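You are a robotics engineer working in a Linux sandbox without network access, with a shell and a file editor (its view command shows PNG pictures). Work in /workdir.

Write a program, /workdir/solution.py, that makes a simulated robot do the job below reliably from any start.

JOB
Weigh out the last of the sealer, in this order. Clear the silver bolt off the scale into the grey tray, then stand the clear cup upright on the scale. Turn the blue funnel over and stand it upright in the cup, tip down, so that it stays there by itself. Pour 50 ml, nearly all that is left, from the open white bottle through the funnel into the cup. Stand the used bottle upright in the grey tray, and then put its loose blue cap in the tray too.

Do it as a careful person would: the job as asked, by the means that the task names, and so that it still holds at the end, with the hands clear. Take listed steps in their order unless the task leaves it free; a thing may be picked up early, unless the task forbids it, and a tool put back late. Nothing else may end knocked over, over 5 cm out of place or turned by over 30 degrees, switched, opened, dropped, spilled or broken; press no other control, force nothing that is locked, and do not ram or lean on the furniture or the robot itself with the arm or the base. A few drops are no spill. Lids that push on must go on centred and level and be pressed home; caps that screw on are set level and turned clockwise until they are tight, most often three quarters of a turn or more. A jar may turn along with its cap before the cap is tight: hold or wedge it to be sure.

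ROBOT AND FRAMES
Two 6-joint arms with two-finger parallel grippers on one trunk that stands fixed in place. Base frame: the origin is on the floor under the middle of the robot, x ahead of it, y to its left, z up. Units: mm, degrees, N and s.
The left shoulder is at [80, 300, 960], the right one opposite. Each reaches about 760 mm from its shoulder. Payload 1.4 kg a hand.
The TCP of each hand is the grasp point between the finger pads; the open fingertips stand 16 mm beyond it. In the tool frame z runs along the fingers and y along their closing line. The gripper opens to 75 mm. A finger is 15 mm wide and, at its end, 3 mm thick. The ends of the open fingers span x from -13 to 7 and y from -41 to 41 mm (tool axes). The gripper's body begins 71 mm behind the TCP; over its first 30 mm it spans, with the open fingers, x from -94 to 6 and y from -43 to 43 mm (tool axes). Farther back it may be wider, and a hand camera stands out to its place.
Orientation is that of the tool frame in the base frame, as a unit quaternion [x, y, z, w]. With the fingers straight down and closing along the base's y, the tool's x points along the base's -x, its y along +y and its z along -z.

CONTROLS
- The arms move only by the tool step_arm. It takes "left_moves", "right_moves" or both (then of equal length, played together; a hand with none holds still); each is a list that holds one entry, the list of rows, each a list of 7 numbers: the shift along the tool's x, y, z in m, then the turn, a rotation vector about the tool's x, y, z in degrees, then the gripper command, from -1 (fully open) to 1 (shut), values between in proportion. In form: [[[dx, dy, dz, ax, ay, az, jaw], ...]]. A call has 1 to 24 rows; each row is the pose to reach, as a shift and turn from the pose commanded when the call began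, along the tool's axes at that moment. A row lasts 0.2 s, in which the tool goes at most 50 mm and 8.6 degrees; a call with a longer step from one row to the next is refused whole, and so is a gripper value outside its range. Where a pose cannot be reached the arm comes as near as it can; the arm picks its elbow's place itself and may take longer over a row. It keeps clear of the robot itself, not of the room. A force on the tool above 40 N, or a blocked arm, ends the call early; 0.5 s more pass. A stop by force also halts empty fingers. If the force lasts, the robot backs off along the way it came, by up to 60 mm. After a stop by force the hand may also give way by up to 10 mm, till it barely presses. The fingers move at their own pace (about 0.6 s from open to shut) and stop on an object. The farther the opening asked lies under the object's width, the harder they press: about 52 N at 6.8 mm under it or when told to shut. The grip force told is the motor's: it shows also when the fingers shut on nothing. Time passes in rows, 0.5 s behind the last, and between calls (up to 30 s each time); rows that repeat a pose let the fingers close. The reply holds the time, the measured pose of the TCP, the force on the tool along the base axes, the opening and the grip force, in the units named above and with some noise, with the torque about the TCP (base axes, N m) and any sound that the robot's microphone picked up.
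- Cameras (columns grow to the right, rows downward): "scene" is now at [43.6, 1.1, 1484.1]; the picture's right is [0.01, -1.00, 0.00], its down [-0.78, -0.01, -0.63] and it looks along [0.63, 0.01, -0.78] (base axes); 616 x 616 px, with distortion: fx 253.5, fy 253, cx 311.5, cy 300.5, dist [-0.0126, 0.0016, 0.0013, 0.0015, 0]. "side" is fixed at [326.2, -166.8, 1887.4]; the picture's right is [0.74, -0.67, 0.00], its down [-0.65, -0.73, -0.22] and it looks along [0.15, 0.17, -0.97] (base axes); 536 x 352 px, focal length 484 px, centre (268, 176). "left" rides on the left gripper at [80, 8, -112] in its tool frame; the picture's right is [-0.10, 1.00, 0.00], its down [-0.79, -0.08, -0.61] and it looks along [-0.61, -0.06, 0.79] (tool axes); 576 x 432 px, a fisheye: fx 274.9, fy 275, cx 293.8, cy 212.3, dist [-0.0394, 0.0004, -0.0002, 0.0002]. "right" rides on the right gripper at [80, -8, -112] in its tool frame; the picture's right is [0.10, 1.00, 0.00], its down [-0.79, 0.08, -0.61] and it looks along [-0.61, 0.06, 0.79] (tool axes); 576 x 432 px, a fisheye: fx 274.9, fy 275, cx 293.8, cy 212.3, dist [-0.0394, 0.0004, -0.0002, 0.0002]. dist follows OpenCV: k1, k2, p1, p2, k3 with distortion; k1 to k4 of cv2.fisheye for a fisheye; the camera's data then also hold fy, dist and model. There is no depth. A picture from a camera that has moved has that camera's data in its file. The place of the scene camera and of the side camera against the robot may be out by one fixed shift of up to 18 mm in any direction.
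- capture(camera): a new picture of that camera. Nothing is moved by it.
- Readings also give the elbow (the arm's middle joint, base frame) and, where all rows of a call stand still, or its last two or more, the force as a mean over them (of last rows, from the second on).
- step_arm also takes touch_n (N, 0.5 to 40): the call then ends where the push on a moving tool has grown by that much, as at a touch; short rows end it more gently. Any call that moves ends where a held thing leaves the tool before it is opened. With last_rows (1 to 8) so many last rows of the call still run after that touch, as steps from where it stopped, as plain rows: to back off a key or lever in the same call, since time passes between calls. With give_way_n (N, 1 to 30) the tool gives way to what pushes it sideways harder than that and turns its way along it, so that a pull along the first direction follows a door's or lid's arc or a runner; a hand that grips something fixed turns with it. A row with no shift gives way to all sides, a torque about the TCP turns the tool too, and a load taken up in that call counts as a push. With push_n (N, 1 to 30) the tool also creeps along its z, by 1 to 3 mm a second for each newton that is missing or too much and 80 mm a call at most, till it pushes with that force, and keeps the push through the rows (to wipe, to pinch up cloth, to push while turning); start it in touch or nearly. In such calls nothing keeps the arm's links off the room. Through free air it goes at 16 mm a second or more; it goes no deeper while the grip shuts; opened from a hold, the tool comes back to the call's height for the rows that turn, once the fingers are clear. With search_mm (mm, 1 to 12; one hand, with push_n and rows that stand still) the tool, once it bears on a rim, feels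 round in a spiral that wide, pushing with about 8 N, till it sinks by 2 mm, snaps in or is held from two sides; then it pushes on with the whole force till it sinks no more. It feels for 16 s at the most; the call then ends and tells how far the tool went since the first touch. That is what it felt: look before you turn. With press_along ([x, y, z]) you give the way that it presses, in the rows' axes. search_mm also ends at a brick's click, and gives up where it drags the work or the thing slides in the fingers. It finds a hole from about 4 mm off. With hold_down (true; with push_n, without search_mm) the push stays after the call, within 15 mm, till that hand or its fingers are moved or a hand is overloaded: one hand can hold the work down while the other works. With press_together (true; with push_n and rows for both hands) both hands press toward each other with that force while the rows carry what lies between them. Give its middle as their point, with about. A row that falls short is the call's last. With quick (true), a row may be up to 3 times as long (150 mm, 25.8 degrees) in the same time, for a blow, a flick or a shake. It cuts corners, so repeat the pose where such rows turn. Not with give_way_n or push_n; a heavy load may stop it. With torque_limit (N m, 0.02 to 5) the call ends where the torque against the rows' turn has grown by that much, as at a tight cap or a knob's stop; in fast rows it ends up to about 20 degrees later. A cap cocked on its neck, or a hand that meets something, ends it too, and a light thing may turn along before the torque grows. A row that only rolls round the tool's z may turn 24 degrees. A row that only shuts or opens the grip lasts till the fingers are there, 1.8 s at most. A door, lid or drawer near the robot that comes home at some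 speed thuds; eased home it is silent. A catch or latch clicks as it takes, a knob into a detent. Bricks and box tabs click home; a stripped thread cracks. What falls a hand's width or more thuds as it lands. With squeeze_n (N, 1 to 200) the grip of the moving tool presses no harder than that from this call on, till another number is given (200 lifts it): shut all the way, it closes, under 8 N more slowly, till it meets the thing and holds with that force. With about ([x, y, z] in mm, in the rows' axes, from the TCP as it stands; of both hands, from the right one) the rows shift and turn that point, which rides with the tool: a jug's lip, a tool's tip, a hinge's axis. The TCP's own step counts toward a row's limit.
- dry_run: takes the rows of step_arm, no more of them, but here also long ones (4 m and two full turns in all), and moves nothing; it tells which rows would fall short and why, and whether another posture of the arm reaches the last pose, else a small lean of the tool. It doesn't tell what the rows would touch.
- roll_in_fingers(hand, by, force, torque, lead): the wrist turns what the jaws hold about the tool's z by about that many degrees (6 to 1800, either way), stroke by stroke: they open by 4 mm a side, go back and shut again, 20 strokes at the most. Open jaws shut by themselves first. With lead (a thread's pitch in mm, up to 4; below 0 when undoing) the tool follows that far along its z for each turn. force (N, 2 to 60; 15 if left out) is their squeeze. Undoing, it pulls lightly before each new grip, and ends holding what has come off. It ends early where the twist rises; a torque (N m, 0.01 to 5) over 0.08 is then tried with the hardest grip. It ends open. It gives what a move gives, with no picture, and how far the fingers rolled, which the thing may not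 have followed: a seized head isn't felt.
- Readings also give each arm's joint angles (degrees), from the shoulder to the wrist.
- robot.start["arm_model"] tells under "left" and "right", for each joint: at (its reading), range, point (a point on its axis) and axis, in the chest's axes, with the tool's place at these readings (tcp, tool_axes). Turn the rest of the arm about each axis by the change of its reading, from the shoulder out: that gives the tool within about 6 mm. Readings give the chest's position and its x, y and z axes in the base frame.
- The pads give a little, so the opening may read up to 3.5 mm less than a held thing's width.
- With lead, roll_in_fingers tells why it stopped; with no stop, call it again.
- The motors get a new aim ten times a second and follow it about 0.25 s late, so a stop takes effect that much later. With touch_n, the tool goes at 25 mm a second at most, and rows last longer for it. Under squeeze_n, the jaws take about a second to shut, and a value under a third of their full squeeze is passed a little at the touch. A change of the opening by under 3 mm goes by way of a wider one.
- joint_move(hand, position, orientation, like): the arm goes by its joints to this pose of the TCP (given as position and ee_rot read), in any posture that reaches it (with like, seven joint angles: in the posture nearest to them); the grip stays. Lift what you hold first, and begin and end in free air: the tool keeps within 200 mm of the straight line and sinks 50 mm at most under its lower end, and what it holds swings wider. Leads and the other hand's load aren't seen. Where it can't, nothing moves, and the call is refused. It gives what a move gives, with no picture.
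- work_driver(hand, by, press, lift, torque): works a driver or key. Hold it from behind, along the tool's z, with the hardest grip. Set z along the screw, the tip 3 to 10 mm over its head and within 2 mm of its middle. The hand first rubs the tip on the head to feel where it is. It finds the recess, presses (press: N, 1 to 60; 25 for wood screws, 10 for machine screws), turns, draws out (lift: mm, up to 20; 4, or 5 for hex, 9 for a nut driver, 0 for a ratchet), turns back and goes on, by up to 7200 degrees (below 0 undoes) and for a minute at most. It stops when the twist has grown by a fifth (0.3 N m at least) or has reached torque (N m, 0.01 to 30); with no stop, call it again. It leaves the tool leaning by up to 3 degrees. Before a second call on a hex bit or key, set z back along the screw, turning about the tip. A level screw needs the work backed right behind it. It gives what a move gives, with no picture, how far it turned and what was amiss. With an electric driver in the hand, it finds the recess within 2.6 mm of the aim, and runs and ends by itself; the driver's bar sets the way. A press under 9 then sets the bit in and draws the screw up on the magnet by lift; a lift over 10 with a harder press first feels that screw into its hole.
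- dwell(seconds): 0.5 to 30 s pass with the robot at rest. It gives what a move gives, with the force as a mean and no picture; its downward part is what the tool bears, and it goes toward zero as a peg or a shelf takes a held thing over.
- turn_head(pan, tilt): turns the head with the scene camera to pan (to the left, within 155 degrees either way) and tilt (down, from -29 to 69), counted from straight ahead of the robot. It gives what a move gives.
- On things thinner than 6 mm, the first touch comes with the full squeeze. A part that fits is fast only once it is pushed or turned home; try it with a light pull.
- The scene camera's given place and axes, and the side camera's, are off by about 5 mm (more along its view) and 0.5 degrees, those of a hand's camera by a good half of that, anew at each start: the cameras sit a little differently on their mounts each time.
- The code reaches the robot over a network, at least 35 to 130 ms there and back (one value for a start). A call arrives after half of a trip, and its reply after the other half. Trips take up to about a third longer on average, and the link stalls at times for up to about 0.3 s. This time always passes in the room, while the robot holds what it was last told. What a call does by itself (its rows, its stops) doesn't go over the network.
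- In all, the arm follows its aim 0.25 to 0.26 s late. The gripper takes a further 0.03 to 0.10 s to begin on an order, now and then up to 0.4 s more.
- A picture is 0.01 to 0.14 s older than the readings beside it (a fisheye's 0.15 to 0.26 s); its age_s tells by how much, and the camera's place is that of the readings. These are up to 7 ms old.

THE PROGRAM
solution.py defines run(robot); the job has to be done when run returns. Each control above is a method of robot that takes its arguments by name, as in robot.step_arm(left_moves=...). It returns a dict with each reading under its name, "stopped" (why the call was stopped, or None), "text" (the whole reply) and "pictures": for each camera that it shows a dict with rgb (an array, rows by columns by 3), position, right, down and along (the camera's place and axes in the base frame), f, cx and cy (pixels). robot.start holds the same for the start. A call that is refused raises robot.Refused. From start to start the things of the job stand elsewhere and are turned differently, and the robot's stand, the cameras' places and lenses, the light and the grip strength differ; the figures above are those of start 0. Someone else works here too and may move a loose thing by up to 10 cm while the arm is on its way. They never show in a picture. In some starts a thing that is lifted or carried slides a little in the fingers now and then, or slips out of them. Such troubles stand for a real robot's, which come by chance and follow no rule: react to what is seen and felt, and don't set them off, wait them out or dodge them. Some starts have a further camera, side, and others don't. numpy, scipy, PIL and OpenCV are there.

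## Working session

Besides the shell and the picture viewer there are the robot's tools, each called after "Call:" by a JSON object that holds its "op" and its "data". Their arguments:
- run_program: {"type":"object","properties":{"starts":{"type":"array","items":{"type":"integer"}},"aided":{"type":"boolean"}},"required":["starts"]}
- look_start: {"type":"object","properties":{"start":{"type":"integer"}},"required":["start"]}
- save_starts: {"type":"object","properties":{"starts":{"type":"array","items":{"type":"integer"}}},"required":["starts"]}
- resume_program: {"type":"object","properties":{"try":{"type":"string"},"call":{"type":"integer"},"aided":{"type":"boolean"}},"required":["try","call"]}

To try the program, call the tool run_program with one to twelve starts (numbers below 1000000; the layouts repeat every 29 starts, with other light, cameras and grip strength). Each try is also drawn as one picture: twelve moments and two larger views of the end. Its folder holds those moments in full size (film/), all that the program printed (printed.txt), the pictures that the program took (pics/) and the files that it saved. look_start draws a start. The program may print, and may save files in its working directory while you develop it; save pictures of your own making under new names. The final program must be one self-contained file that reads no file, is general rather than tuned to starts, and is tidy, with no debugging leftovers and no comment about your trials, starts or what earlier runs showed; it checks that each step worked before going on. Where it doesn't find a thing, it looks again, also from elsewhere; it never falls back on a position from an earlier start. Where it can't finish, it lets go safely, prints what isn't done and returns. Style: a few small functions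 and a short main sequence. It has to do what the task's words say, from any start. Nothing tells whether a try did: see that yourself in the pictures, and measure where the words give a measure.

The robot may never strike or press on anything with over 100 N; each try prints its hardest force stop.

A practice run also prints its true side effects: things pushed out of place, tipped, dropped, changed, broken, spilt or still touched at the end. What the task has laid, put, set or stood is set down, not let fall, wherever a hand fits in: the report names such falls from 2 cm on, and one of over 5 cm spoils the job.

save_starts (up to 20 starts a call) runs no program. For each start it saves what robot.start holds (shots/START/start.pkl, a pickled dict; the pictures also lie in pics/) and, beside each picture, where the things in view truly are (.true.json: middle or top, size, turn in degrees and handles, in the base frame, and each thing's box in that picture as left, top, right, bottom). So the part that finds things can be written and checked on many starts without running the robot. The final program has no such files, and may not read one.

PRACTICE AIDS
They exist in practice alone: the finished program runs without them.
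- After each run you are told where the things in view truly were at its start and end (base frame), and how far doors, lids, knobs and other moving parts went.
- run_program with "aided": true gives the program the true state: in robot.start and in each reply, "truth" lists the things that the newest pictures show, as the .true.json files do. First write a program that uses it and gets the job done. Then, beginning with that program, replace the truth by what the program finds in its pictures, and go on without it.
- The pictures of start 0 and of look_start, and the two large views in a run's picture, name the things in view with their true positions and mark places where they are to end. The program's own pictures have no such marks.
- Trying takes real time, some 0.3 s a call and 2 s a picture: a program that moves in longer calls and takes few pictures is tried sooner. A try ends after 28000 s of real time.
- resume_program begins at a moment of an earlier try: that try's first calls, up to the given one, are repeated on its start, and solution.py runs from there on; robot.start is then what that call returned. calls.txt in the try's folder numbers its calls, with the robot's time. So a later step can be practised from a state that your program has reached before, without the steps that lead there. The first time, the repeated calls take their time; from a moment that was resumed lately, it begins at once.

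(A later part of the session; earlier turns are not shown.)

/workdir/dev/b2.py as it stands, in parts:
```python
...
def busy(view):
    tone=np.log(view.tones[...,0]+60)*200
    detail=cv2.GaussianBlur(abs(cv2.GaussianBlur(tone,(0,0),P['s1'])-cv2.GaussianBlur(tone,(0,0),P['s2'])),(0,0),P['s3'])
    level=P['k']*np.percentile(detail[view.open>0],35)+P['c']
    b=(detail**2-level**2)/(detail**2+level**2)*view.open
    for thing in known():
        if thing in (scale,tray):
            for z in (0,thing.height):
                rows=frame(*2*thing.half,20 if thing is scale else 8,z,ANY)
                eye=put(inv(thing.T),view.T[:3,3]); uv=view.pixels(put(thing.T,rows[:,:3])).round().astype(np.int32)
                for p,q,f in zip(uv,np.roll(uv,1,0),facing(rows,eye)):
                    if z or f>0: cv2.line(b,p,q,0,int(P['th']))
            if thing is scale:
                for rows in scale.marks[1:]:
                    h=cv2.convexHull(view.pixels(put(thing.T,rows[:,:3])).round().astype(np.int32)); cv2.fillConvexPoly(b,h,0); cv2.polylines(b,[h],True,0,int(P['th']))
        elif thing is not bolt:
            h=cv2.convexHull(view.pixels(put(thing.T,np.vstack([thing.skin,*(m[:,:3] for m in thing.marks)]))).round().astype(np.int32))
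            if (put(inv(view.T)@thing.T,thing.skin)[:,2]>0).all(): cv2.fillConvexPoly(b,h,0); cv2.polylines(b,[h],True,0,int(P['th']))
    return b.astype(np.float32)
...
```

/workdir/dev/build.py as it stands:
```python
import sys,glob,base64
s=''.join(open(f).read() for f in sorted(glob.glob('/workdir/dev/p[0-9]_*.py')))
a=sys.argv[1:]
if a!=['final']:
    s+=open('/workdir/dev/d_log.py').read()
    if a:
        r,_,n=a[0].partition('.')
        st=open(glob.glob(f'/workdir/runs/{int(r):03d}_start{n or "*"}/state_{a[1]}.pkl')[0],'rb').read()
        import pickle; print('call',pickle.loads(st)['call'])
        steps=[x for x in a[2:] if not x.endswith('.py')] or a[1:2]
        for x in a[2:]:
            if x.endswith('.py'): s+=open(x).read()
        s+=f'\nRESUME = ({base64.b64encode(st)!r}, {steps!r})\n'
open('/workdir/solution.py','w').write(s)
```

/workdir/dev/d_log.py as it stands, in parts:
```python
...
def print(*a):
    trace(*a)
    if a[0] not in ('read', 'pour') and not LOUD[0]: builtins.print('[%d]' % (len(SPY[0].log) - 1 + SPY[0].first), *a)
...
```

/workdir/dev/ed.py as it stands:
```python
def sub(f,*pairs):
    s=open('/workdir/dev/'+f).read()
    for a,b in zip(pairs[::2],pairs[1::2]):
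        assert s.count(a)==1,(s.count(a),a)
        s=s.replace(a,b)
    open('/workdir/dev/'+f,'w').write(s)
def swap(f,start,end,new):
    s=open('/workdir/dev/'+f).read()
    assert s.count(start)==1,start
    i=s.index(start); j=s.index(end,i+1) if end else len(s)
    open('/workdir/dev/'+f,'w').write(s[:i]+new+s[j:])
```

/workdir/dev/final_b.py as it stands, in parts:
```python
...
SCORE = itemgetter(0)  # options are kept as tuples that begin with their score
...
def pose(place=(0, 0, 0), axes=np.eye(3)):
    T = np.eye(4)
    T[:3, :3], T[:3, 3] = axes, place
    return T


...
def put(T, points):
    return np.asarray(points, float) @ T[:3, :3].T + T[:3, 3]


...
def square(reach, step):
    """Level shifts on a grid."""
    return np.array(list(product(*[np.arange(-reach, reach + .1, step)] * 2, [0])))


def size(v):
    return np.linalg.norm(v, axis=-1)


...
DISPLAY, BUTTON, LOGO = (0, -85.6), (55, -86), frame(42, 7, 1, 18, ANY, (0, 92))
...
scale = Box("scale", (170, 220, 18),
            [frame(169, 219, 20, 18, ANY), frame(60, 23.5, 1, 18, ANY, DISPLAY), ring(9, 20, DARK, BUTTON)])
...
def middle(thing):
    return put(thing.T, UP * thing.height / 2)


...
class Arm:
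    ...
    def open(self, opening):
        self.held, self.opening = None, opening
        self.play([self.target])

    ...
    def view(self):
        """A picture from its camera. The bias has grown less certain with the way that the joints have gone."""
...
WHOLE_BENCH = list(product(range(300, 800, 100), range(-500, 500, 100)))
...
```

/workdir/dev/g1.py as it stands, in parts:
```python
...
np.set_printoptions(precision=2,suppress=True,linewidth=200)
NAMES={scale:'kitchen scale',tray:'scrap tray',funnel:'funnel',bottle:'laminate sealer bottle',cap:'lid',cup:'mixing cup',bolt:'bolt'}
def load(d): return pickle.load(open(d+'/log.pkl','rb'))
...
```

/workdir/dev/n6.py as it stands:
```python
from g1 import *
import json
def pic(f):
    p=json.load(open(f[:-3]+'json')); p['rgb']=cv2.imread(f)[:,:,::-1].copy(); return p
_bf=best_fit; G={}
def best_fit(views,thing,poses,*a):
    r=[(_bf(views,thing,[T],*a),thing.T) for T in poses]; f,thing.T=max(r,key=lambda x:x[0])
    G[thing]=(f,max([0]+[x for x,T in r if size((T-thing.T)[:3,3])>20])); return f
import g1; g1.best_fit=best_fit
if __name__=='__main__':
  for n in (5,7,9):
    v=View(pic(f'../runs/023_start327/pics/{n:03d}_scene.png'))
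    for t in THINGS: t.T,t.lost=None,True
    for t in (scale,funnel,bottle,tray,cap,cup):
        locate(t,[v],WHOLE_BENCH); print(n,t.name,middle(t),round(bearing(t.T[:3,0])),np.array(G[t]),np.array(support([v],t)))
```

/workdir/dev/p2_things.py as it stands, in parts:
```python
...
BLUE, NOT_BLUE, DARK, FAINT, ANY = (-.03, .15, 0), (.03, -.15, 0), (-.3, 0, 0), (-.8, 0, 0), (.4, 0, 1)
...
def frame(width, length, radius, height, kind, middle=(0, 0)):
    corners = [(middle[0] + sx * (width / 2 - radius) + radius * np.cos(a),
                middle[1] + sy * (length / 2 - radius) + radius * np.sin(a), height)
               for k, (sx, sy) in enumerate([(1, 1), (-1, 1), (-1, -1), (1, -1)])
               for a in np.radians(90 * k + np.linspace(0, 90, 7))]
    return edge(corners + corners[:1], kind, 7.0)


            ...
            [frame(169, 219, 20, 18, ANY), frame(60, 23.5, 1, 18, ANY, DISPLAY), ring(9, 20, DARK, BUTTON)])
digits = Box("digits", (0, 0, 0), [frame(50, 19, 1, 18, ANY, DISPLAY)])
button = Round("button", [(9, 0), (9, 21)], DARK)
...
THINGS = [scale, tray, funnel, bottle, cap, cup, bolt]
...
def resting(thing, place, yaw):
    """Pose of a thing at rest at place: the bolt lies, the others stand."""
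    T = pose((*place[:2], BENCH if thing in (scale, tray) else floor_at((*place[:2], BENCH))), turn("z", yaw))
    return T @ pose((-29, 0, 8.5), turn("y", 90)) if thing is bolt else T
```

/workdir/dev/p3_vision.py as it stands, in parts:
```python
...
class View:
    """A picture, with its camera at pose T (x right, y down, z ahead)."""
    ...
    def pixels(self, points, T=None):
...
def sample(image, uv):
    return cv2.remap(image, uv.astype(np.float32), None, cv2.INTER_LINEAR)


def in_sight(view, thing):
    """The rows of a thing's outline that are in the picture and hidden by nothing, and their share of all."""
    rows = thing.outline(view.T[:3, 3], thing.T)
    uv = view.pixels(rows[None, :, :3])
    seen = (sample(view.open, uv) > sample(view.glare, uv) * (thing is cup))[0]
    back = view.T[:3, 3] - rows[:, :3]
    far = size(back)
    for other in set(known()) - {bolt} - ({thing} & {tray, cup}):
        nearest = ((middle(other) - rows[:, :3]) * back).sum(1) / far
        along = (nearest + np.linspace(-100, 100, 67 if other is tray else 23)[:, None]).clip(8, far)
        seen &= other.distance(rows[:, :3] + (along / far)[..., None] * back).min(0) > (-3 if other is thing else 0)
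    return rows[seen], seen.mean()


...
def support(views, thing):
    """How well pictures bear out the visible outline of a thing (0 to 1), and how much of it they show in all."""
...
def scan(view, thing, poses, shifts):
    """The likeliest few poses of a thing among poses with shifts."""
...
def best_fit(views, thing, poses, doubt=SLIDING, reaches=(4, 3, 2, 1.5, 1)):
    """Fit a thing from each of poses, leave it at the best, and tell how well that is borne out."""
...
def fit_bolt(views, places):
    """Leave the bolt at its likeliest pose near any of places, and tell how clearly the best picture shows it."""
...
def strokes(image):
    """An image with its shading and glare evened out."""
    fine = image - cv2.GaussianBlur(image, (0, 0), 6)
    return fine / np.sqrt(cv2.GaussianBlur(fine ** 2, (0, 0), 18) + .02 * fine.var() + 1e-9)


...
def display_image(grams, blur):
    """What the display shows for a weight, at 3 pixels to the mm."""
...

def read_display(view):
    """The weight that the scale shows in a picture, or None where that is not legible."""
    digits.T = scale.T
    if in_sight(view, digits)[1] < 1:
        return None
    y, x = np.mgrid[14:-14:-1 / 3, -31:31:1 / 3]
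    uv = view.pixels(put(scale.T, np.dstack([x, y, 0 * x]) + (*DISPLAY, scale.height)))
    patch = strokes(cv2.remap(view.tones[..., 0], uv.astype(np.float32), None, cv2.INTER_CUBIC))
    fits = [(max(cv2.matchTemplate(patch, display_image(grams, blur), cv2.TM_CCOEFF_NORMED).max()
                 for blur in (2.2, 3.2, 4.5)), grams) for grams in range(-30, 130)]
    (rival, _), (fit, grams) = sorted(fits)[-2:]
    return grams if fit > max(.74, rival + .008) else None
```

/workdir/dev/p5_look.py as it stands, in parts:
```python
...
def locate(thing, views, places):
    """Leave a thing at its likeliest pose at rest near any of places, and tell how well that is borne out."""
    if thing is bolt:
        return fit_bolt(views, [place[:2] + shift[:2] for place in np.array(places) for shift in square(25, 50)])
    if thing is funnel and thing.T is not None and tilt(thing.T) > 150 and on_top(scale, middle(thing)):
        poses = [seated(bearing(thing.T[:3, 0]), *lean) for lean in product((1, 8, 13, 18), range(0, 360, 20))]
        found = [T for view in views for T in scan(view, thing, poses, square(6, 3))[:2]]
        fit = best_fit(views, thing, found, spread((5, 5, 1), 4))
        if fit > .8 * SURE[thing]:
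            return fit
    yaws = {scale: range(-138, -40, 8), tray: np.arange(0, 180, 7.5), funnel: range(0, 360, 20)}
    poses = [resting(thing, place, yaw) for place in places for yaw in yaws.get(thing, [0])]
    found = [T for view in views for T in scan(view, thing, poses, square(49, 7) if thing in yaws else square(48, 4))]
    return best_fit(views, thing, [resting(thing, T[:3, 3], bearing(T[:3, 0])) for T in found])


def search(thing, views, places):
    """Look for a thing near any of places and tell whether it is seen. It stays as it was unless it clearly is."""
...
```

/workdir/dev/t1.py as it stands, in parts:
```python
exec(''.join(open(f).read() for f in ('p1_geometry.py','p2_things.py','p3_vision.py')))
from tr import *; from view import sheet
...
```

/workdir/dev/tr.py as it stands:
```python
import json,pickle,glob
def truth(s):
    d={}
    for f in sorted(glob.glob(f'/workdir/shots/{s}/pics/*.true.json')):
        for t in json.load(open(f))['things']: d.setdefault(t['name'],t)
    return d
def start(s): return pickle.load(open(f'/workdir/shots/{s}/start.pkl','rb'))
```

View /workdir/dev/a.png

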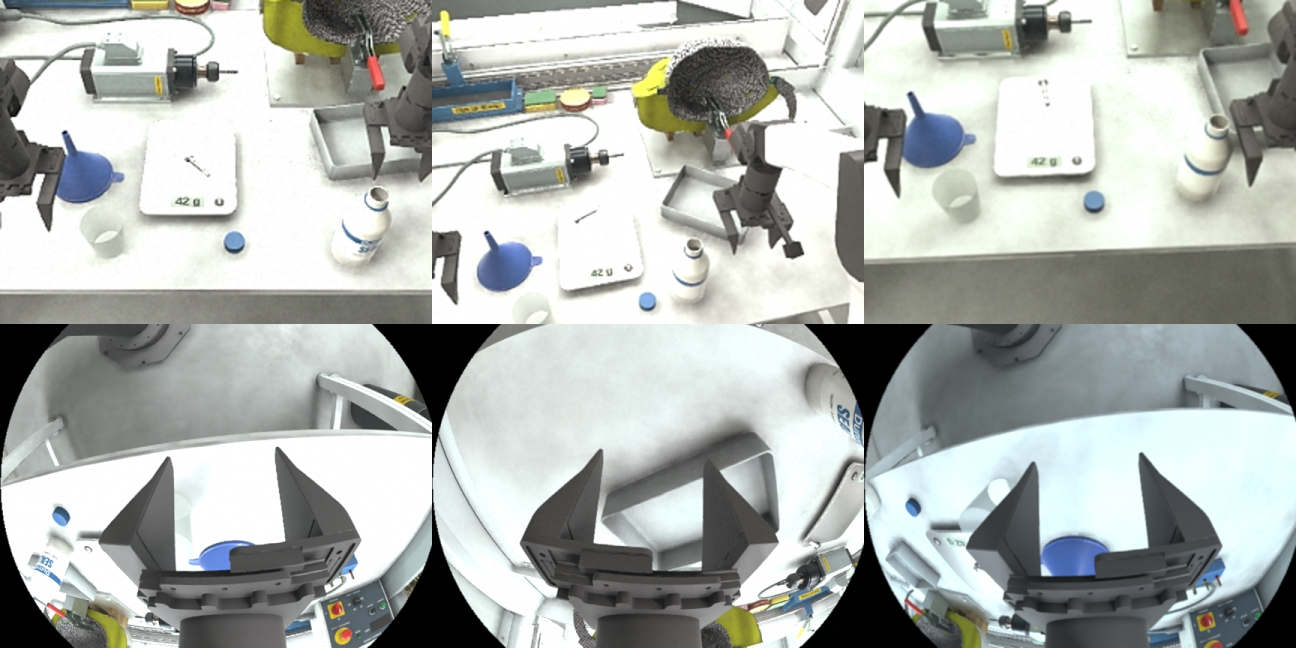

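```bash
cd /workdir/dev; cat > n7.py <<'E'
from n6 import *
import g1
def truth(s):
    d=f'../shots/{s%29}/pics'; return {t['name']:t for f in glob.glob(d+'/*.true.json') for t in (lambda j:j if isinstance(j,list) else j['things'])(json.load(open(f)))}
def washed(p,tt,level):
    v=View(p); P=np.array(tt['kitchen scale']['centre'])+square(150,5)*(1,2,1)-(30,60,9); now=np.percentile(sample(v.rgb,v.pixels(P[None]))[0].min(1),50)
    if level: p=dict(p,rgb=(p['rgb']*max(1,level/now)).clip(0,255).astype(np.uint8))
    return p
S=[(int(d.split('start')[1]),d) for d in sorted(glob.glob('../runs/019_*')+glob.glob('../runs/02[13]_*'))]
def pics():
    for s,d in S: yield s,pic(sorted(glob.glob(d+'/pics/*_scene.png'))[1])
    for s in (412,487,461): yield s,pic(f'../shots/{s}/pics/000_scene.png')
def dfit(view):
    y, x = np.mgrid[14:-14:-1 / 3, -31:31:1 / 3]
    uv = view.pixels(put(scale.T, np.dstack([x, y, 0 * x]) + (*DISPLAY, scale.height)))
    patch = strokes(cv2.remap(view.tones[..., 0], uv.astype(np.float32), None, cv2.INTER_CUBIC))
    return cv2.matchTemplate(patch, display_image(42, 4.5), cv2.TM_CCOEFF_NORMED).max()
if __name__=='__main__':
  for s,p in pics():
    tt=truth(s); r=[]
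    for level in (0,255,275):
        v=View(washed(p,tt,level)); scale.T=None
        locate(scale,[v],[tt['kitchen scale']['centre']]); e=size((middle(scale)-tt['kitchen scale']['centre'])[:2]); a=G[scale][0],support([v],scale)[1],dfit(v)
        P=[q for q in WHOLE_BENCH if size(np.subtract(q,tt['kitchen scale']['centre'][:2]))>130]; locate(scale,[v],P)
        r.append('%.2f/%.1f d%.2f e%2.0f riv %.2f d%.2f'%(*a,e,G[scale][0],dfit(v)))
    print(s,*r,sep=' | ',flush=True)
E
python3 - <<'E'
from ed import *
sub('p3_vision.py','''    seen = (sample(view.open, uv) > sample(view.glare, uv) * (thing is cup))[0]''','''    pale = (rows[:, 8] > 0) | (thing is cup)
    seen = (sample(view.open, uv) > sample(view.glare, uv) * pale)[0]''','''hidden by nothing, and their share of all."""''','''not hidden or lost in glare, and their share."""''')
E
OMP_NUM_THREADS=1 timeout 570 python3 n7.py
```

```text
300 | 0.58/1.0 d0.75 e20 riv 0.47 d0.22 | 0.56/0.8 d0.77 e20 riv 0.48 d0.11 | 0.59/0.6 d0.75 e21 riv 0.45 d0.19
301 | 0.79/1.0 d0.80 e 5 riv 0.44 d0.20 | 0.66/0.8 d0.83 e 5 riv 0.45 d0.09 | 0.61/0.7 d0.85 e 5 riv 0.47 d0.09
302 | 0.68/1.0 d0.74 e11 riv 0.48 d0.20 | 0.55/0.8 d0.77 e10 riv 0.48 d0.19 | 0.51/0.7 d0.76 e11 riv 0.47 d0.20
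303 | 0.78/1.0 d0.79 e10 riv 0.47 d0.32 | 0.57/0.9 d0.82 e11 riv 0.47 d0.32 | 0.53/0.5 d0.20 e27 riv 0.46 d0.31
304 | 0.88/1.0 d0.76 e11 riv 0.50 d0.14 | 0.61/0.8 d0.79 e11 riv 0.44 d0.12 | 0.70/0.6 d0.78 e11 riv 0.43 d0.11
305 | 0.66/1.0 d0.73 e15 riv 0.38 d0.14 | 0.58/0.9 d0.77 e15 riv 0.44 d0.14 | 0.66/0.6 d0.76 e16 riv 0.47 d0.09
306 | 0.81/1.0 d0.65 e 8 riv 0.45 d0.19 | 0.55/0.6 d0.28 e31 riv 0.47 d0.21 | 0.69/0.6 d0.69 e11 riv 0.48 d0.15
307 | 0.78/1.0 d0.77 e11 riv 0.46 d0.25 | 0.56/0.8 d0.82 e11 riv 0.47 d0.25 | 0.52/0.5 d0.27 e27 riv 0.45 d0.15
308 | 0.71/1.0 d0.73 e15 riv 0.50 d0.18 | 0.56/0.9 d0.80 e15 riv 0.54 d0.20 | 0.57/0.7 d0.81 e16 riv 0.52 d0.20
309 | 0.85/1.0 d0.75 e 2 riv 0.48 d0.08 | 0.58/0.9 d0.79 e 2 riv 0.47 d0.09 | 0.60/0.7 d0.80 e 2 riv 0.45 d0.10
310 | 0.75/1.0 d0.82 e 7 riv 0.41 d0.10 | 0.58/0.9 d0.86 e 7 riv 0.46 d0.18 | 0.59/0.8 d0.85 e 7 riv 0.49 d0.20
311 | 0.72/1.0 d0.73 e 6 riv 0.41 d0.28 | 0.60/0.9 d0.77 e 5 riv 0.40 d0.26 | 0.64/0.8 d0.76 e 5 riv 0.41 d0.26
310 | 0.74/1.0 d0.80 e 7 riv 0.44 d0.20 | 0.59/0.9 d0.83 e 7 riv 0.49 d0.17 | 0.57/0.8 d0.81 e 8 riv 0.50 d0.24
312 | 0.66/1.0 d0.73 e19 riv 0.39 d0.17 | 0.48/0.6 d0.24 e37 riv 0.42 d0.16 | 0.54/0.5 d0.24 e33 riv 0.44 d0.21
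313 | 0.69/1.0 d0.79 e19 riv 0.44 d0.14 | 0.62/0.9 d0.85 e18 riv 0.52 d0.11 | 0.65/0.7 d0.85 e19 riv 0.51 d0.11
314 | 0.82/1.0 d0.78 e10 riv 0.50 d0.12 | 0.59/0.8 d0.83 e11 riv 0.48 d0.10 | 0.64/0.6 d0.81 e11 riv 0.47 d0.14
315 | 0.79/1.0 d0.72 e15 riv 0.65 d0.22 | 0.60/1.0 d0.73 e14 riv 0.64 d0.22 | 0.55/0.9 d0.74 e15 riv 0.64 d0.22
316 | 0.79/1.0 d0.73 e16 riv 0.46 d0.11 | 0.59/0.9 d0.76 e16 riv 0.46 d0.11 | 0.52/0.6 d0.25 e34 riv 0.47 d0.11
317 | 0.73/1.0 d0.85 e15 riv 0.43 d0.10 | 0.56/0.8 d0.87 e14 riv 0.42 d0.15 | 0.55/0.7 d0.85 e15 riv 0.45 d0.13
318 | 0.76/1.0 d0.56 e 8 riv 0.40 d0.11 | 0.58/0.9 d0.64 e 7 riv 0.45 d0.10 | 0.52/0.6 d0.23 e17 riv 0.46 d0.11
319 | 0.76/1.0 d0.71 e12 riv 0.38 d0.17 | 0.54/0.6 d0.26 e30 riv 0.39 d0.14 | 0.60/0.6 d0.75 e14 riv 0.44 d0.13
320 | 0.72/1.0 d0.71 e11 riv 0.43 d0.12 | 0.58/0.8 d0.76 e10 riv 0.47 d0.13 | 0.60/0.6 d0.74 e10 riv 0.48 d0.13
321 | 0.72/1.0 d0.71 e23 riv 0.44 d0.21 | 0.64/0.9 d0.74 e21 riv 0.46 d0.13 | 0.63/0.8 d0.75 e22 riv 0.47 d0.15
322 | 0.67/1.0 d0.81 e12 riv 0.43 d0.17 | 0.62/0.9 d0.82 e12 riv 0.51 d0.12 | 0.61/0.8 d0.81 e13 riv 0.52 d0.15
323 | 0.83/1.0 d0.75 e 7 riv 0.37 d0.16 | 0.55/0.9 d0.78 e 7 riv 0.40 d0.21 | 0.74/0.6 d0.74 e 6 riv 0.47 d0.19
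324 | 0.86/1.0 d0.68 e 6 riv 0.54 d0.19 | 0.69/0.9 d0.73 e 6 riv 0.55 d0.19 | 0.60/0.8 d0.74 e 6 riv 0.57 d0.19
325 | 0.80/1.0 d0.79 e11 riv 0.42 d0.24 | 0.64/0.9 d0.82 e11 riv 0.43 d0.26 | 0.62/0.8 d0.83 e12 riv 0.44 d0.26
326 | 0.79/1.0 d0.75 e20 riv 0.39 d0.21 | 0.58/0.7 d0.77 e20 riv 0.38 d0.17 | 0.71/0.5 d0.75 e20 riv 0.40 d0.18
327 | 0.60/0.6 d0.81 e 3 riv 0.50 d0.16 | 0.60/0.6 d0.81 e 3 riv 0.50 d0.16 | 0.52/0.4 d0.77 e 4 riv 0.44 d0.20
328 | 0.84/1.0 d0.75 e 6 riv 0.43 d0.27 | 0.58/0.8 d0.80 e 6 riv 0.44 d0.28 | 0.71/0.6 d0.79 e 6 riv 0.44 d0.27
329 | 0.77/1.0 d0.81 e15 riv 0.43 d0.20 | 0.52/0.9 d0.86 e14 riv 0.43 d0.20 | 0.59/0.6 d0.84 e14 riv 0.39 d0.20
330 | 0.68/1.0 d0.66 e25 riv 0.47 d0.20 | 0.57/0.9 d0.75 e25 riv 0.48 d0.20 | 0.57/0.8 d0.76 e25 riv 0.47 d0.21
331 | 0.73/1.0 d0.70 e15 riv 0.43 d0.13 | 0.60/0.8 d0.78 e15 riv 0.46 d0.08 | 0.68/0.6 d0.78 e15 riv 0.46 d0.09
332 | 0.65/1.0 d0.76 e12 riv 0.52 d0.21 | 0.59/0.8 d0.80 e12 riv 0.53 d0.20 | 0.73/0.6 d0.78 e12 riv 0.52 d0.20
333 | 0.60/1.0 d0.78 e12 riv 0.39 d0.13 | 0.54/0.8 d0.82 e13 riv 0.40 d0.14 | 0.68/0.6 d0.78 e13 riv 0.41 d0.09
334 | 0.86/1.0 d0.70 e 6 riv 0.42 d0.06 | 0.67/0.9 d0.75 e 6 riv 0.44 d0.11 | 0.61/0.8 d0.76 e 7 riv 0.47 d0.17
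412 | 0.71/0.9 d0.81 e 9 riv 0.43 d0.16 | 0.70/0.9 d0.81 e 9 riv 0.38 d0.13 | 0.68/0.8 d0.82 e 9 riv 0.43 d0.07
487 | 0.58/0.8 d0.77 e12 riv 0.44 d0.28 | 0.56/0.7 d0.76 e12 riv 0.45 d0.10 | 0.51/0.5 d0.20 e29 riv 0.46 d0.17
461 | 0.72/0.9 d0.82 e 5 riv 0.44 d0.21 | 0.65/0.9 d0.84 e 5 riv 0.44 d0.21 | 0.61/0.8 d0.84 e 5 riv 0.45 d0.21
```

```bash
cd /workdir/dev; python3 - <<'E'
from ed import *
swap('p3_vision.py','def read_display(',None,'''def display_fits(view):
    """How well each weight matches what a picture shows at the scale's display, as (fit, grams), the best last."""
    y, x = np.mgrid[14:-14:-1 / 3, -31:31:1 / 3]
    uv = view.pixels(put(scale.T, np.dstack([x, y, 0 * x]) + (*DISPLAY, scale.height)))
    patch = strokes(cv2.remap(view.tones[..., 0], uv.astype(np.float32), None, cv2.INTER_CUBIC))
    return sorted((max(cv2.matchTemplate(patch, display_image(grams, blur), cv2.TM_CCOEFF_NORMED).max()
                       for blur in (2.2, 3.2, 4.5)), grams) for grams in range(-30, 130))


def read_display(view):
    """The weight that the scale shows in a picture, or None where that is not legible."""
    digits.T = scale.T
    if in_sight(view, digits)[1] < 1:
        return None
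    (rival, _), (fit, grams) = display_fits(view)[-2:]
    return grams if fit > max(.74, rival + .008) else None


def fit_scale(views, places):
    """Leave the scale at its likeliest pose near any of places, and tell how well that is borne out.

    The figures on its display tell it from other boxes, and the top edge of its front from the foot.
    """
    turned = [[resting(scale, place, yaw) for yaw in range(-138, -40, 8)] for place in places]
    rough = [(best_fit(views, scale, scan(views[0], scale, poses, square(49, 7))[:2]), scale.T) for poses in turned]
    tried = []
    for (_, T), back in product(sorted(rough, key=SCORE)[-6:], (0, 18)):
        outline = best_fit(views, scale, [T @ pose((0, back, 0))])
        tried.append(((outline + max(display_fits(view)[-1][0] for view in views)) / 2, scale.T))
    fit, scale.T = max(tried, key=SCORE)
    return fit

''')
sub('p5_look.py','''    if thing is bolt:
        return fit_bolt(''','''    if thing is scale:
        return fit_scale(views, places)
    if thing is bolt:
        return fit_bolt(''','yaws = {scale: range(-138, -40, 8), tray:','yaws = {tray:')
sub('p2_things.py','[frame(50, 19, 1, 18, ANY, DISPLAY)])','[frame(50, 19, 1, 18, DARK, DISPLAY)])')
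E
cat > n8.py <<'E'
from n7 import *
g1.best_fit=sys.modules['n6']._bf
for s,p in list(pics())[int(sys.argv[1])::2]:
    tt=truth(s); r=[]
    for level in (0,255,275):
        v=View(washed(p,tt,level)); scale.T=None; t0=time.time()
        for t in THINGS: t.T,t.lost=None,True
        f=locate(scale,[v],WHOLE_BENCH); t1=time.time()-t0
        if not level: T0=scale.T
        off=middle(scale)-tt['kitchen scale']['centre']
        x=''.join(t.name[0] if not search(t,[v],WHOLE_BENCH) else t.name[:2].upper() if size(middle(t)-tt[NAMES[t]]['centre']-off)>20 else '' for t in (funnel, bottle, tray, cap, cup))
        r.append('%.2f e%.1f %s'%(f,size((scale.T-T0)[:3,3]),x))
    print(s,*r,'%.0fs'%t1,sep=' | ',flush=True)
E
export OMP_NUM_THREADS=1; (timeout 570 python3 n8.py 0 > o_a.txt & timeout 570 python3 n8.py 1 > o_b.txt; wait); cat o_a.txt o_b.txt
```

```text
300 | 0.66 e0.0 TR | 0.67 e1.3  | 0.68 e1.9 TR | 8s
302 | 0.71 e0.0  | 0.67 e1.2  | 0.64 e1.3  | 9s
304 | 0.82 e0.0  | 0.70 e0.8  | 0.74 e0.9  | 9s
306 | 0.72 e0.0  | 0.61 e3.5  | 0.69 e2.4  | 9s
308 | 0.71 e0.0  | 0.68 e0.7  | 0.68 e0.7  | 9s
310 | 0.78 e0.0  | 0.72 e0.1  | 0.72 e0.2 CU | 9s
310 | 0.77 e0.0  | 0.71 e0.3  | 0.70 e0.8 CU | 8s
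313 | 0.74 e0.0  | 0.73 e0.7  | 0.75 e0.4  | 10s
315 | 0.76 e0.0  | 0.67 e0.5  | 0.65 e2.6  | 9s
317 | 0.78 e0.0  | 0.71 e0.1  | 0.70 e1.0  | 8s
319 | 0.73 e0.0  | 0.65 e1.6  | 0.68 e2.8  | 9s
301 | 0.79 e0.0  | 0.75 e0.4  | 0.73 e0.6  | 9s
303 | 0.78 e0.0  | 0.69 e1.4  | 0.70 e2.2  | 9s
305 | 0.69 e0.0  | 0.68 e0.8  | 0.71 e2.9  | 8s
307 | 0.78 e0.0  | 0.69 e0.7  | 0.48 e7.9  | 9s
309 | 0.80 e0.0  | 0.69 e0.9  | 0.70 e1.4  | 8s
311 | 0.73 e0.0  | 0.69 e1.3  | 0.70 e2.1  | 9s
312 | 0.70 e0.0  | 0.67 e2.7  | 0.67 e2.2 b | 9s
314 | 0.80 e0.0  | 0.71 e0.5  | 0.73 e1.0  | 9s
316 | 0.76 e0.0  | 0.68 e0.5  | 0.64 e1.7  | 9s
318 | 0.66 e0.0  | 0.61 e2.0  | 0.58 e1.7  | 9s
320 | 0.72 e0.0  | 0.67 e1.2  | 0.67 e1.4  | 10s
```

```bash
cd /workdir/dev; python3 build.py; OMP_NUM_THREADS=1 timeout 200 python3 mock.py "[18]" | tail -5 | cut -c1-200; python3 build.py
```

```text
18 l:bolt p48 w13 r17 s21 -> r13 s47; r:bolt p42 w56 r16 s14 -> r6 s28[26. 29.]6 tray-f2,6 tray-f1,15 tray-body; l:cup p50 w61 r51 s48 -> r42 s30; l:funnel p40 w12 r60 s64 r:funnel p12 w7 r23 s48 -> r
```

Call:
{"op": "run_program", "data": {"starts": [327,332,412,487,442,466,439,445], "aided": true}}

```text
start 327: the program ran to its end; ended at 497 s after 333 calls; force stops 0; side effects: none; picture: runs/031_start327/film.png
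truly, at the start (base frame, mm): bolt middle [604.0, 54.0, 827.0], turned -170.0 degrees; scrap tray middle [599.0, -242.0, 822.0], turned 13.0 degrees; mixing cup middle [410.0, 180.0, 835.0], turned -90.0 degrees; kitchen scale pan top [588.0, 50.0, 818.0], turned -90.0 degrees; funnel middle [550.0, 240.0, 862.0], turned -90.0 degrees; laminate sealer bottle middle [405.0, -145.0, 884.0], turned 171.0 degrees; lid middle [410.0, -30.0, 808.0], turned -90.0 degrees; kitchen scale middle [570.0, 50.0, 809.0], turned -90.0 degrees; kitchen scale tare button middle [484.0, -5.0, 819.0], slid to -0.0 (shut 0.0, open 2.0); burr stand middle [650.0, 480.0, 815.0], turned -90.0 degrees; toggle clamp lever middle [729.0, -297.0, 917.0], turned to -0.0 degrees (shut 0.0, open 62.0); medium router burr middle [650.0, 525.0, 833.0], turned -90.0 degrees; spindle tool middle [790.0, 141.0, 867.0], turned 0.0 degrees
truly, at the end (base frame, mm): bolt middle [619.0, -267.0, 813.0], turned 123.0 degrees; scrap tray middle [599.0, -243.0, 822.0], turned 13.0 degrees; mixing cup middle [570.0, 41.0, 853.0], turned -104.0 degrees; kitchen scale pan top [588.0, 50.0, 818.0], turned -90.0 degrees; funnel middle [567.0, 54.0, 884.0], turned 120.0 degrees; laminate sealer bottle middle [645.0, -205.0, 888.0], turned 153.0 degrees; lid middle [546.0, -253.0, 812.0], turned -107.0 degrees; thick router burr middle [650.0, 465.0, 833.0], turned -90.0 degrees; toggle clamp lever middle [729.0, -297.0, 917.0], turned to -0.0 degrees (shut 0.0, open 62.0); burr stand middle [650.0, 480.0, 815.0], turned -90.0 degrees; kitchen scale tare button middle [484.0, -5.0, 819.0], slid to -0.0 (shut 0.0, open 2.0)
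truly, parts that move: kitchen scale tare button slides from 0 (shut) to 2 (open) mm: -0 at the start, -0 to -0 on the way, -0 at the end; toggle clamp lever turns from 0 (shut) to 62 (open) degrees: -0 at the start, -0 to -0 on the way, -0 at the end; toggle clamp arm turns from -1 (shut) to 100 (open) degrees: 0 at the start, 0 to 0 on the way, 0 at the end
[287] The scale has gained 51 g of sealer.
[333] end cpu 147

start 332: the program ran to its end; ended at 514 s after 353 calls; force stops 0; side effects: none; picture: runs/031_start332/film.png
truly, at the start (base frame, mm): bolt middle [583.0, 60.0, 827.0], turned -50.0 degrees; scrap tray middle [591.0, -228.0, 822.0], turned 93.0 degrees; mixing cup middle [410.0, 230.0, 835.0], turned -90.0 degrees; kitchen scale pan top [588.0, 100.0, 818.0], turned -90.0 degrees; funnel middle [550.0, 290.0, 862.0], turned -90.0 degrees; laminate sealer bottle middle [367.0, -123.0, 884.0], turned 74.0 degrees; lid middle [410.0, 20.0, 808.0], turned -90.0 degrees; kitchen scale tare button middle [484.0, 45.0, 819.0], slid to -0.0 (shut 0.0, open 2.0); toggle clamp lever middle [729.0, -247.0, 917.0], turned to -0.0 degrees (shut 0.0, open 62.0); kitchen scale middle [570.0, 100.0, 809.0], turned -90.0 degrees; burr stand middle [650.0, 530.0, 815.0], turned -90.0 degrees; medium router burr middle [650.0, 575.0, 833.0], turned -90.0 degrees; carbon offcut middle [815.0, -429.0, 911.0], turned -90.0 degrees
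truly, at the end (base frame, mm): bolt middle [566.0, -256.0, 813.0], turned -84.0 degrees; scrap tray middle [591.0, -228.0, 822.0], turned 93.0 degrees; mixing cup middle [571.0, 83.0, 853.0], turned -101.0 degrees; kitchen scale pan top [588.0, 100.0, 818.0], turned -90.0 degrees; funnel middle [562.0, 100.0, 884.0], turned 126.0 degrees; laminate sealer bottle middle [620.0, -277.0, 888.0], turned 16.0 degrees; lid middle [588.0, -179.0, 812.0], turned -120.0 degrees; kitchen scale tare button middle [484.0, 45.0, 819.0], slid to -0.0 (shut 0.0, open 2.0); kitchen scale middle [570.0, 100.0, 809.0], turned -90.0 degrees; toggle clamp lever middle [729.0, -247.0, 917.0], turned to -0.0 degrees (shut 0.0, open 62.0); thick router burr middle [650.0, 515.0, 833.0], turned -90.0 degrees
truly, parts that move: kitchen scale tare button slides from 0 (shut) to 2 (open) mm: -0 at the start, -0 to -0 on the way, -0 at the end; toggle clamp lever turns from 0 (shut) to 62 (open) degrees: -0 at the start, -0 to -0 on the way, -0 at the end; toggle clamp arm turns from -1 (shut) to 100 (open) degrees: 0 at the start, 0 to 0 on the way, 0 at the end
[300] The scale has gained 50 g of sealer.
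[353] end cpu 159

start 412: the program ran to its end; ended at 493 s after 327 calls; force stops 0; side effects: none; picture: runs/031_start412/film.png
truly, at the start (base frame, mm): bolt middle [559.0, 34.0, 827.0], turned -136.0 degrees; scrap tray middle [629.0, -295.0, 822.0], turned -82.0 degrees; mixing cup middle [410.0, 180.0, 835.0], turned -90.0 degrees; kitchen scale pan top [588.0, 50.0, 818.0], turned -90.0 degrees; funnel middle [550.0, 240.0, 862.0], turned -90.0 degrees; laminate sealer bottle middle [399.0, -225.0, 884.0], turned -59.0 degrees; lid middle [410.0, -30.0, 808.0], turned -90.0 degrees; toggle clamp lever middle [729.0, -297.0, 917.0], turned to -0.0 degrees (shut 0.0, open 62.0); kitchen scale tare button middle [484.0, -5.0, 819.0], slid to -0.0 (shut 0.0, open 2.0); kitchen scale middle [570.0, 50.0, 809.0], turned -90.0 degrees; burr stand middle [650.0, 480.0, 815.0], turned -90.0 degrees; slim router burr middle [650.0, 495.0, 833.0], turned -90.0 degrees; medium router burr middle [650.0, 525.0, 833.0], turned -90.0 degrees; toggle clamp arm middle [868.0, -297.0, 916.0], turned to 0.0 degrees (shut -1.0, open 100.0); carbon offcut middle [815.0, -479.0, 911.0], turned -90.0 degrees; black router burr middle [790.0, -19.0, 850.0], turned 0.0 degrees
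truly, at the end (base frame, mm): bolt middle [615.0, -299.0, 813.0], turned 179.0 degrees; scrap tray middle [629.0, -295.0, 822.0], turned -82.0 degrees; mixing cup middle [576.0, 37.0, 853.0], turned -97.0 degrees; kitchen scale pan top [588.0, 50.0, 818.0], turned -90.0 degrees; funnel middle [571.0, 50.0, 884.0], turned 128.0 degrees; laminate sealer bottle middle [597.0, -246.0, 888.0], turned -97.0 degrees; lid middle [619.0, -349.0, 812.0], turned -133.0 degrees; thick router burr middle [650.0, 465.0, 833.0], turned -90.0 degrees; toggle clamp lever middle [729.0, -297.0, 917.0], turned to -0.0 degrees (shut 0.0, open 62.0); slim router burr middle [650.0, 495.0, 833.0], turned -90.0 degrees; burr stand middle [650.0, 480.0, 815.0], turned -90.0 degrees
truly, parts that move: toggle clamp lever turns from 0 (shut) to 62 (open) degrees: -0 at the start, -0 to -0 on the way, -0 at the end; kitchen scale tare button slides from 0 (shut) to 2 (open) mm: -0 at the start, -0 to -0 on the way, -0 at the end; toggle clamp arm turns from -1 (shut) to 100 (open) degrees: 0 at the start, 0 to 0 on the way, 0 at the end
[272] The scale has gained 50 g of sealer.
[327] end cpu 153

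start 487: the program ran to its end; ended at 560 s after 385 calls; force stops 0; side effects: none; picture: runs/031_start487/film.png
truly, at the start (base frame, mm): bolt middle [583.0, 21.0, 827.0], turned -64.0 degrees; scrap tray middle [564.0, -273.0, 822.0], turned -126.0 degrees; mixing cup middle [360.0, 130.0, 835.0], turned -90.0 degrees; kitchen scale pan top [538.0, 0.0, 818.0], turned -90.0 degrees; funnel middle [500.0, 190.0, 862.0], turned -90.0 degrees; laminate sealer bottle middle [371.0, -164.0, 884.0], turned 122.0 degrees; lid middle [360.0, -80.0, 808.0], turned -90.0 degrees; burr stand middle [600.0, 430.0, 815.0], turned -90.0 degrees; kitchen scale tare button middle [434.0, -55.0, 819.0], slid to -0.0 (shut 0.0, open 2.0); toggle clamp lever middle [679.0, -347.0, 917.0], turned to -0.0 degrees (shut 0.0, open 62.0); kitchen scale middle [520.0, 0.0, 809.0], turned -90.0 degrees; spindle tool middle [740.0, 91.0, 867.0], turned 0.0 degrees; black router burr middle [740.0, -69.0, 850.0], turned 0.0 degrees; toggle clamp arm middle [818.0, -347.0, 916.0], turned to 0.0 degrees (shut -1.0, open 100.0); collet nut middle [740.0, -42.0, 850.0], turned 0.0 degrees; carbon offcut middle [765.0, -529.0, 911.0], turned -90.0 degrees
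truly, at the end (base frame, mm): bolt middle [525.0, -275.0, 813.0], turned -124.0 degrees; scrap tray middle [565.0, -268.0, 822.0], turned -126.0 degrees; mixing cup middle [539.0, -3.0, 853.0], turned -92.0 degrees; kitchen scale pan top [538.0, 0.0, 818.0], turned -90.0 degrees; funnel middle [534.0, 8.0, 884.0], turned 125.0 degrees; laminate sealer bottle middle [560.0, -327.0, 888.0], turned 65.0 degrees; lid middle [572.0, -231.0, 812.0], turned -128.0 degrees; thick router burr middle [600.0, 415.0, 833.0], turned -90.0 degrees; toggle clamp lever middle [679.0, -347.0, 917.0], turned to -0.0 degrees (shut 0.0, open 62.0); slim router burr middle [600.0, 445.0, 833.0], turned -90.0 degrees; burr stand middle [600.0, 430.0, 815.0], turned -90.0 degrees; medium router burr middle [600.0, 475.0, 833.0], turned -90.0 degrees; kitchen scale tare button middle [434.0, -55.0, 819.0], slid to -0.0 (shut 0.0, open 2.0)
truly, parts that move: kitchen scale tare button slides from 0 (shut) to 2 (open) mm: -0 at the start, -0 to -0 on the way, -0 at the end; toggle clamp lever turns from 0 (shut) to 62 (open) degrees: -0 at the start, -0 to -0 on the way, -0 at the end; toggle clamp arm turns from -1 (shut) to 100 (open) degrees: 0 at the start, 0 to 0 on the way, 0 at the end
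[331] The scale has gained 50 g of sealer.
[385] end cpu 172

start 442: the program ran to its end; ended at 559 s after 379 calls; force stops 0; side effects: none; picture: runs/031_start442/film.png
truly, at the start (base frame, mm): bolt middle [576.0, 133.0, 827.0], turned -15.0 degrees; scrap tray middle [643.0, -197.0, 822.0], turned 90.0 degrees; mixing cup middle [410.0, 230.0, 835.0], turned -90.0 degrees; kitchen scale pan top [588.0, 100.0, 818.0], turned -90.0 degrees; funnel middle [550.0, 290.0, 862.0], turned -90.0 degrees; laminate sealer bottle middle [502.0, -66.0, 884.0], turned -98.0 degrees; lid middle [410.0, 20.0, 808.0], turned -90.0 degrees; kitchen scale tare button middle [484.0, 45.0, 819.0], slid to -0.0 (shut 0.0, open 2.0); toggle clamp lever middle [729.0, -247.0, 917.0], turned to -0.0 degrees (shut 0.0, open 62.0); kitchen scale middle [570.0, 100.0, 809.0], turned -90.0 degrees; thick router burr middle [650.0, 515.0, 833.0], turned -90.0 degrees; burr stand middle [650.0, 530.0, 815.0], turned -90.0 degrees; slim router burr middle [650.0, 545.0, 833.0], turned -90.0 degrees; medium router burr middle [650.0, 575.0, 833.0], turned -90.0 degrees; carbon offcut middle [815.0, -429.0, 911.0], turned -90.0 degrees
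truly, at the end (base frame, mm): bolt middle [630.0, -196.0, 813.0], turned -2.0 degrees; scrap tray middle [641.0, -195.0, 822.0], turned 89.0 degrees; mixing cup middle [568.0, 84.0, 853.0], turned -101.0 degrees; kitchen scale pan top [588.0, 100.0, 818.0], turned -90.0 degrees; funnel middle [561.0, 93.0, 884.0], turned 147.0 degrees; laminate sealer bottle middle [616.0, -250.0, 888.0], turned -121.0 degrees; lid middle [630.0, -146.0, 812.0], turned -117.0 degrees; kitchen scale tare button middle [484.0, 45.0, 819.0], slid to -0.0 (shut 0.0, open 2.0); kitchen scale middle [570.0, 100.0, 809.0], turned -90.0 degrees; toggle clamp lever middle [729.0, -247.0, 917.0], turned to -0.0 degrees (shut 0.0, open 62.0); thick router burr middle [650.0, 515.0, 833.0], turned -90.0 degrees
truly, parts that move: kitchen scale tare button slides from 0 (shut) to 2 (open) mm: -0 at the start, -0 to -0 on the way, -0 at the end; toggle clamp lever turns from 0 (shut) to 62 (open) degrees: -0 at the start, -0 to -0 on the way, -0 at the end; toggle clamp arm turns from -1 (shut) to 100 (open) degrees: 0 at the start, 0 to 0 on the way, 0 at the end
[327] The scale has gained 51 g of sealer.
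[379] end cpu 157

start 466: the program ran to its end; ended at 504 s after 349 calls; force stops 0; side effects: none; picture: runs/031_start466/film.png
truly, at the start (base frame, mm): bolt middle [606.0, 85.0, 827.0], turned 62.0 degrees; scrap tray middle [662.0, -266.0, 822.0], turned -71.0 degrees; mixing cup middle [460.0, 180.0, 835.0], turned -90.0 degrees; kitchen scale pan top [638.0, 50.0, 818.0], turned -90.0 degrees; funnel middle [600.0, 240.0, 862.0], turned -90.0 degrees; laminate sealer bottle middle [418.0, -211.0, 884.0], turned -84.0 degrees; lid middle [460.0, -30.0, 808.0], turned -90.0 degrees; kitchen scale tare button middle [534.0, -5.0, 819.0], slid to -0.0 (shut 0.0, open 2.0); kitchen scale middle [620.0, 50.0, 809.0], turned -90.0 degrees; thick router burr middle [700.0, 465.0, 833.0], turned -90.0 degrees; burr stand middle [700.0, 480.0, 815.0], turned -90.0 degrees; slim router burr middle [700.0, 495.0, 833.0], turned -90.0 degrees; toggle clamp lever middle [779.0, -297.0, 917.0], turned to -0.0 degrees (shut 0.0, open 62.0); medium router burr middle [700.0, 525.0, 833.0], turned -90.0 degrees
truly, at the end (base frame, mm): bolt middle [637.0, -275.0, 813.0], turned 11.0 degrees; scrap tray middle [662.0, -266.0, 822.0], turned -71.0 degrees; mixing cup middle [616.0, 31.0, 853.0], turned -100.0 degrees; kitchen scale pan top [638.0, 50.0, 818.0], turned -90.0 degrees; funnel middle [612.0, 43.0, 884.0], turned 126.0 degrees; laminate sealer bottle middle [620.0, -224.0, 888.0], turned -122.0 degrees; lid middle [666.0, -321.0, 812.0], turned -128.0 degrees
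truly, parts that move: kitchen scale tare button slides from 0 (shut) to 2 (open) mm: -0 at the start, -0 to -0 on the way, -0 at the end; toggle clamp lever turns from 0 (shut) to 62 (open) degrees: -0 at the start, -0 to -0 on the way, -0 at the end; toggle clamp arm turns from -1 (shut) to 100 (open) degrees: 0 at the start, 0 to 0 on the way, 0 at the end
[292] The scale has gained 51 g of sealer.
[349] end cpu 151

start 439: the program ran to its end; ended at 539 s after 352 calls; force stops 0; side effects: none; picture: runs/031_start439/film.png
truly, at the start (base frame, mm): bolt middle [609.0, 46.0, 827.0], turned -117.0 degrees; scrap tray middle [507.0, -240.0, 822.0], turned -60.0 degrees; mixing cup middle [360.0, 230.0, 835.0], turned -90.0 degrees; kitchen scale pan top [538.0, 100.0, 818.0], turned -90.0 degrees; funnel middle [500.0, 290.0, 862.0], turned -90.0 degrees; laminate sealer bottle middle [321.0, -101.0, 884.0], turned 59.0 degrees; lid middle [360.0, 20.0, 808.0], turned -90.0 degrees; kitchen scale middle [520.0, 100.0, 809.0], turned -90.0 degrees; kitchen scale tare button middle [434.0, 45.0, 819.0], slid to -0.0 (shut 0.0, open 2.0); toggle clamp lever middle [679.0, -247.0, 917.0], turned to -0.0 degrees (shut 0.0, open 62.0); thick router burr middle [600.0, 515.0, 833.0], turned -90.0 degrees; burr stand middle [600.0, 530.0, 815.0], turned -90.0 degrees; slim router burr middle [600.0, 545.0, 833.0], turned -90.0 degrees; medium router burr middle [600.0, 575.0, 833.0], turned -90.0 degrees; spindle tool middle [740.0, 191.0, 867.0], turned 0.0 degrees; carbon offcut middle [765.0, -429.0, 911.0], turned -90.0 degrees
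truly, at the end (base frame, mm): bolt middle [523.0, -234.0, 813.0], turned -173.0 degrees; scrap tray middle [507.0, -240.0, 822.0], turned -60.0 degrees; mixing cup middle [530.0, 91.0, 853.0], turned -101.0 degrees; kitchen scale pan top [538.0, 100.0, 818.0], turned -90.0 degrees; funnel middle [518.0, 106.0, 884.0], turned 135.0 degrees; laminate sealer bottle middle [505.0, -181.0, 888.0], turned -8.0 degrees; lid middle [513.0, -283.0, 812.0], turned -133.0 degrees; toggle clamp lever middle [679.0, -247.0, 917.0], turned to -0.0 degrees (shut 0.0, open 62.0); kitchen scale tare button middle [434.0, 45.0, 819.0], slid to -0.0 (shut 0.0, open 2.0); kitchen scale middle [520.0, 100.0, 809.0], turned -90.0 degrees; thick router burr middle [600.0, 515.0, 833.0], turned -90.0 degrees; slim router burr middle [600.0, 545.0, 833.0], turned -90.0 degrees; burr stand middle [600.0, 530.0, 815.0], turned -90.0 degrees; medium router burr middle [600.0, 575.0, 833.0], turned -90.0 degrees
truly, parts that move: kitchen scale tare button slides from 0 (shut) to 2 (open) mm: -0 at the start, -0 to -0 on the way, -0 at the end; toggle clamp lever turns from 0 (shut) to 62 (open) degrees: -0 at the start, -0 to -0 on the way, -0 at the end; toggle clamp arm turns from -1 (shut) to 100 (open) degrees: 0 at the start, 0 to 0 on the way, 0 at the end
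[298] The scale has gained 51 g of sealer.
[352] end cpu 162

start 445: the program ran to its end; ended at 533 s after 357 calls; force stops 0; side effects: none; picture: runs/031_start445/film.png
truly, at the start (base frame, mm): bolt middle [538.0, 38.0, 827.0], turned -15.0 degrees; scrap tray middle [601.0, -188.0, 822.0], turned -178.0 degrees; mixing cup middle [410.0, 180.0, 835.0], turned -90.0 degrees; kitchen scale pan top [588.0, 50.0, 818.0], turned -90.0 degrees; funnel middle [550.0, 240.0, 862.0], turned -90.0 degrees; laminate sealer bottle middle [449.0, -168.0, 884.0], turned 5.0 degrees; lid middle [410.0, -30.0, 808.0], turned -90.0 degrees; kitchen scale tare button middle [484.0, -5.0, 819.0], slid to -0.0 (shut 0.0, open 2.0); kitchen scale middle [570.0, 50.0, 809.0], turned -90.0 degrees; burr stand middle [650.0, 480.0, 815.0], turned -90.0 degrees; toggle clamp lever middle [729.0, -297.0, 917.0], turned to -0.0 degrees (shut 0.0, open 62.0); medium router burr middle [650.0, 525.0, 833.0], turned -90.0 degrees; spindle tool middle [790.0, 141.0, 867.0], turned 0.0 degrees
truly, at the end (base frame, mm): bolt middle [633.0, -213.0, 813.0], turned 9.0 degrees; scrap tray middle [600.0, -187.0, 822.0], turned -178.0 degrees; mixing cup middle [576.0, 41.0, 853.0], turned -107.0 degrees; kitchen scale pan top [588.0, 50.0, 818.0], turned -90.0 degrees; funnel middle [573.0, 54.0, 884.0], turned 123.0 degrees; laminate sealer bottle middle [651.0, -158.0, 888.0], turned -1.0 degrees; lid middle [548.0, -192.0, 812.0], turned -115.0 degrees; thick router burr middle [650.0, 465.0, 833.0], turned -90.0 degrees; toggle clamp lever middle [729.0, -297.0, 917.0], turned to -0.0 degrees (shut 0.0, open 62.0); burr stand middle [650.0, 480.0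, 815.0], turned -90.0 degrees; kitchen scale tare button middle [484.0, -5.0, 819.0], slid to -0.0 (shut 0.0, open 2.0)
truly, parts that move: kitchen scale tare button slides from 0 (shut) to 2 (open) mm: -0 at the start, -0 to -0 on the way, -0 at the end; toggle clamp lever turns from 0 (shut) to 62 (open) degrees: -0 at the start, -0 to -0 on the way, -0 at the end; toggle clamp arm turns from -1 (shut) to 100 (open) degrees: 0 at the start, 0 to 0 on the way, 0 at the end
[313] The scale has gained 50 g of sealer.
[357] end cpu 160
```

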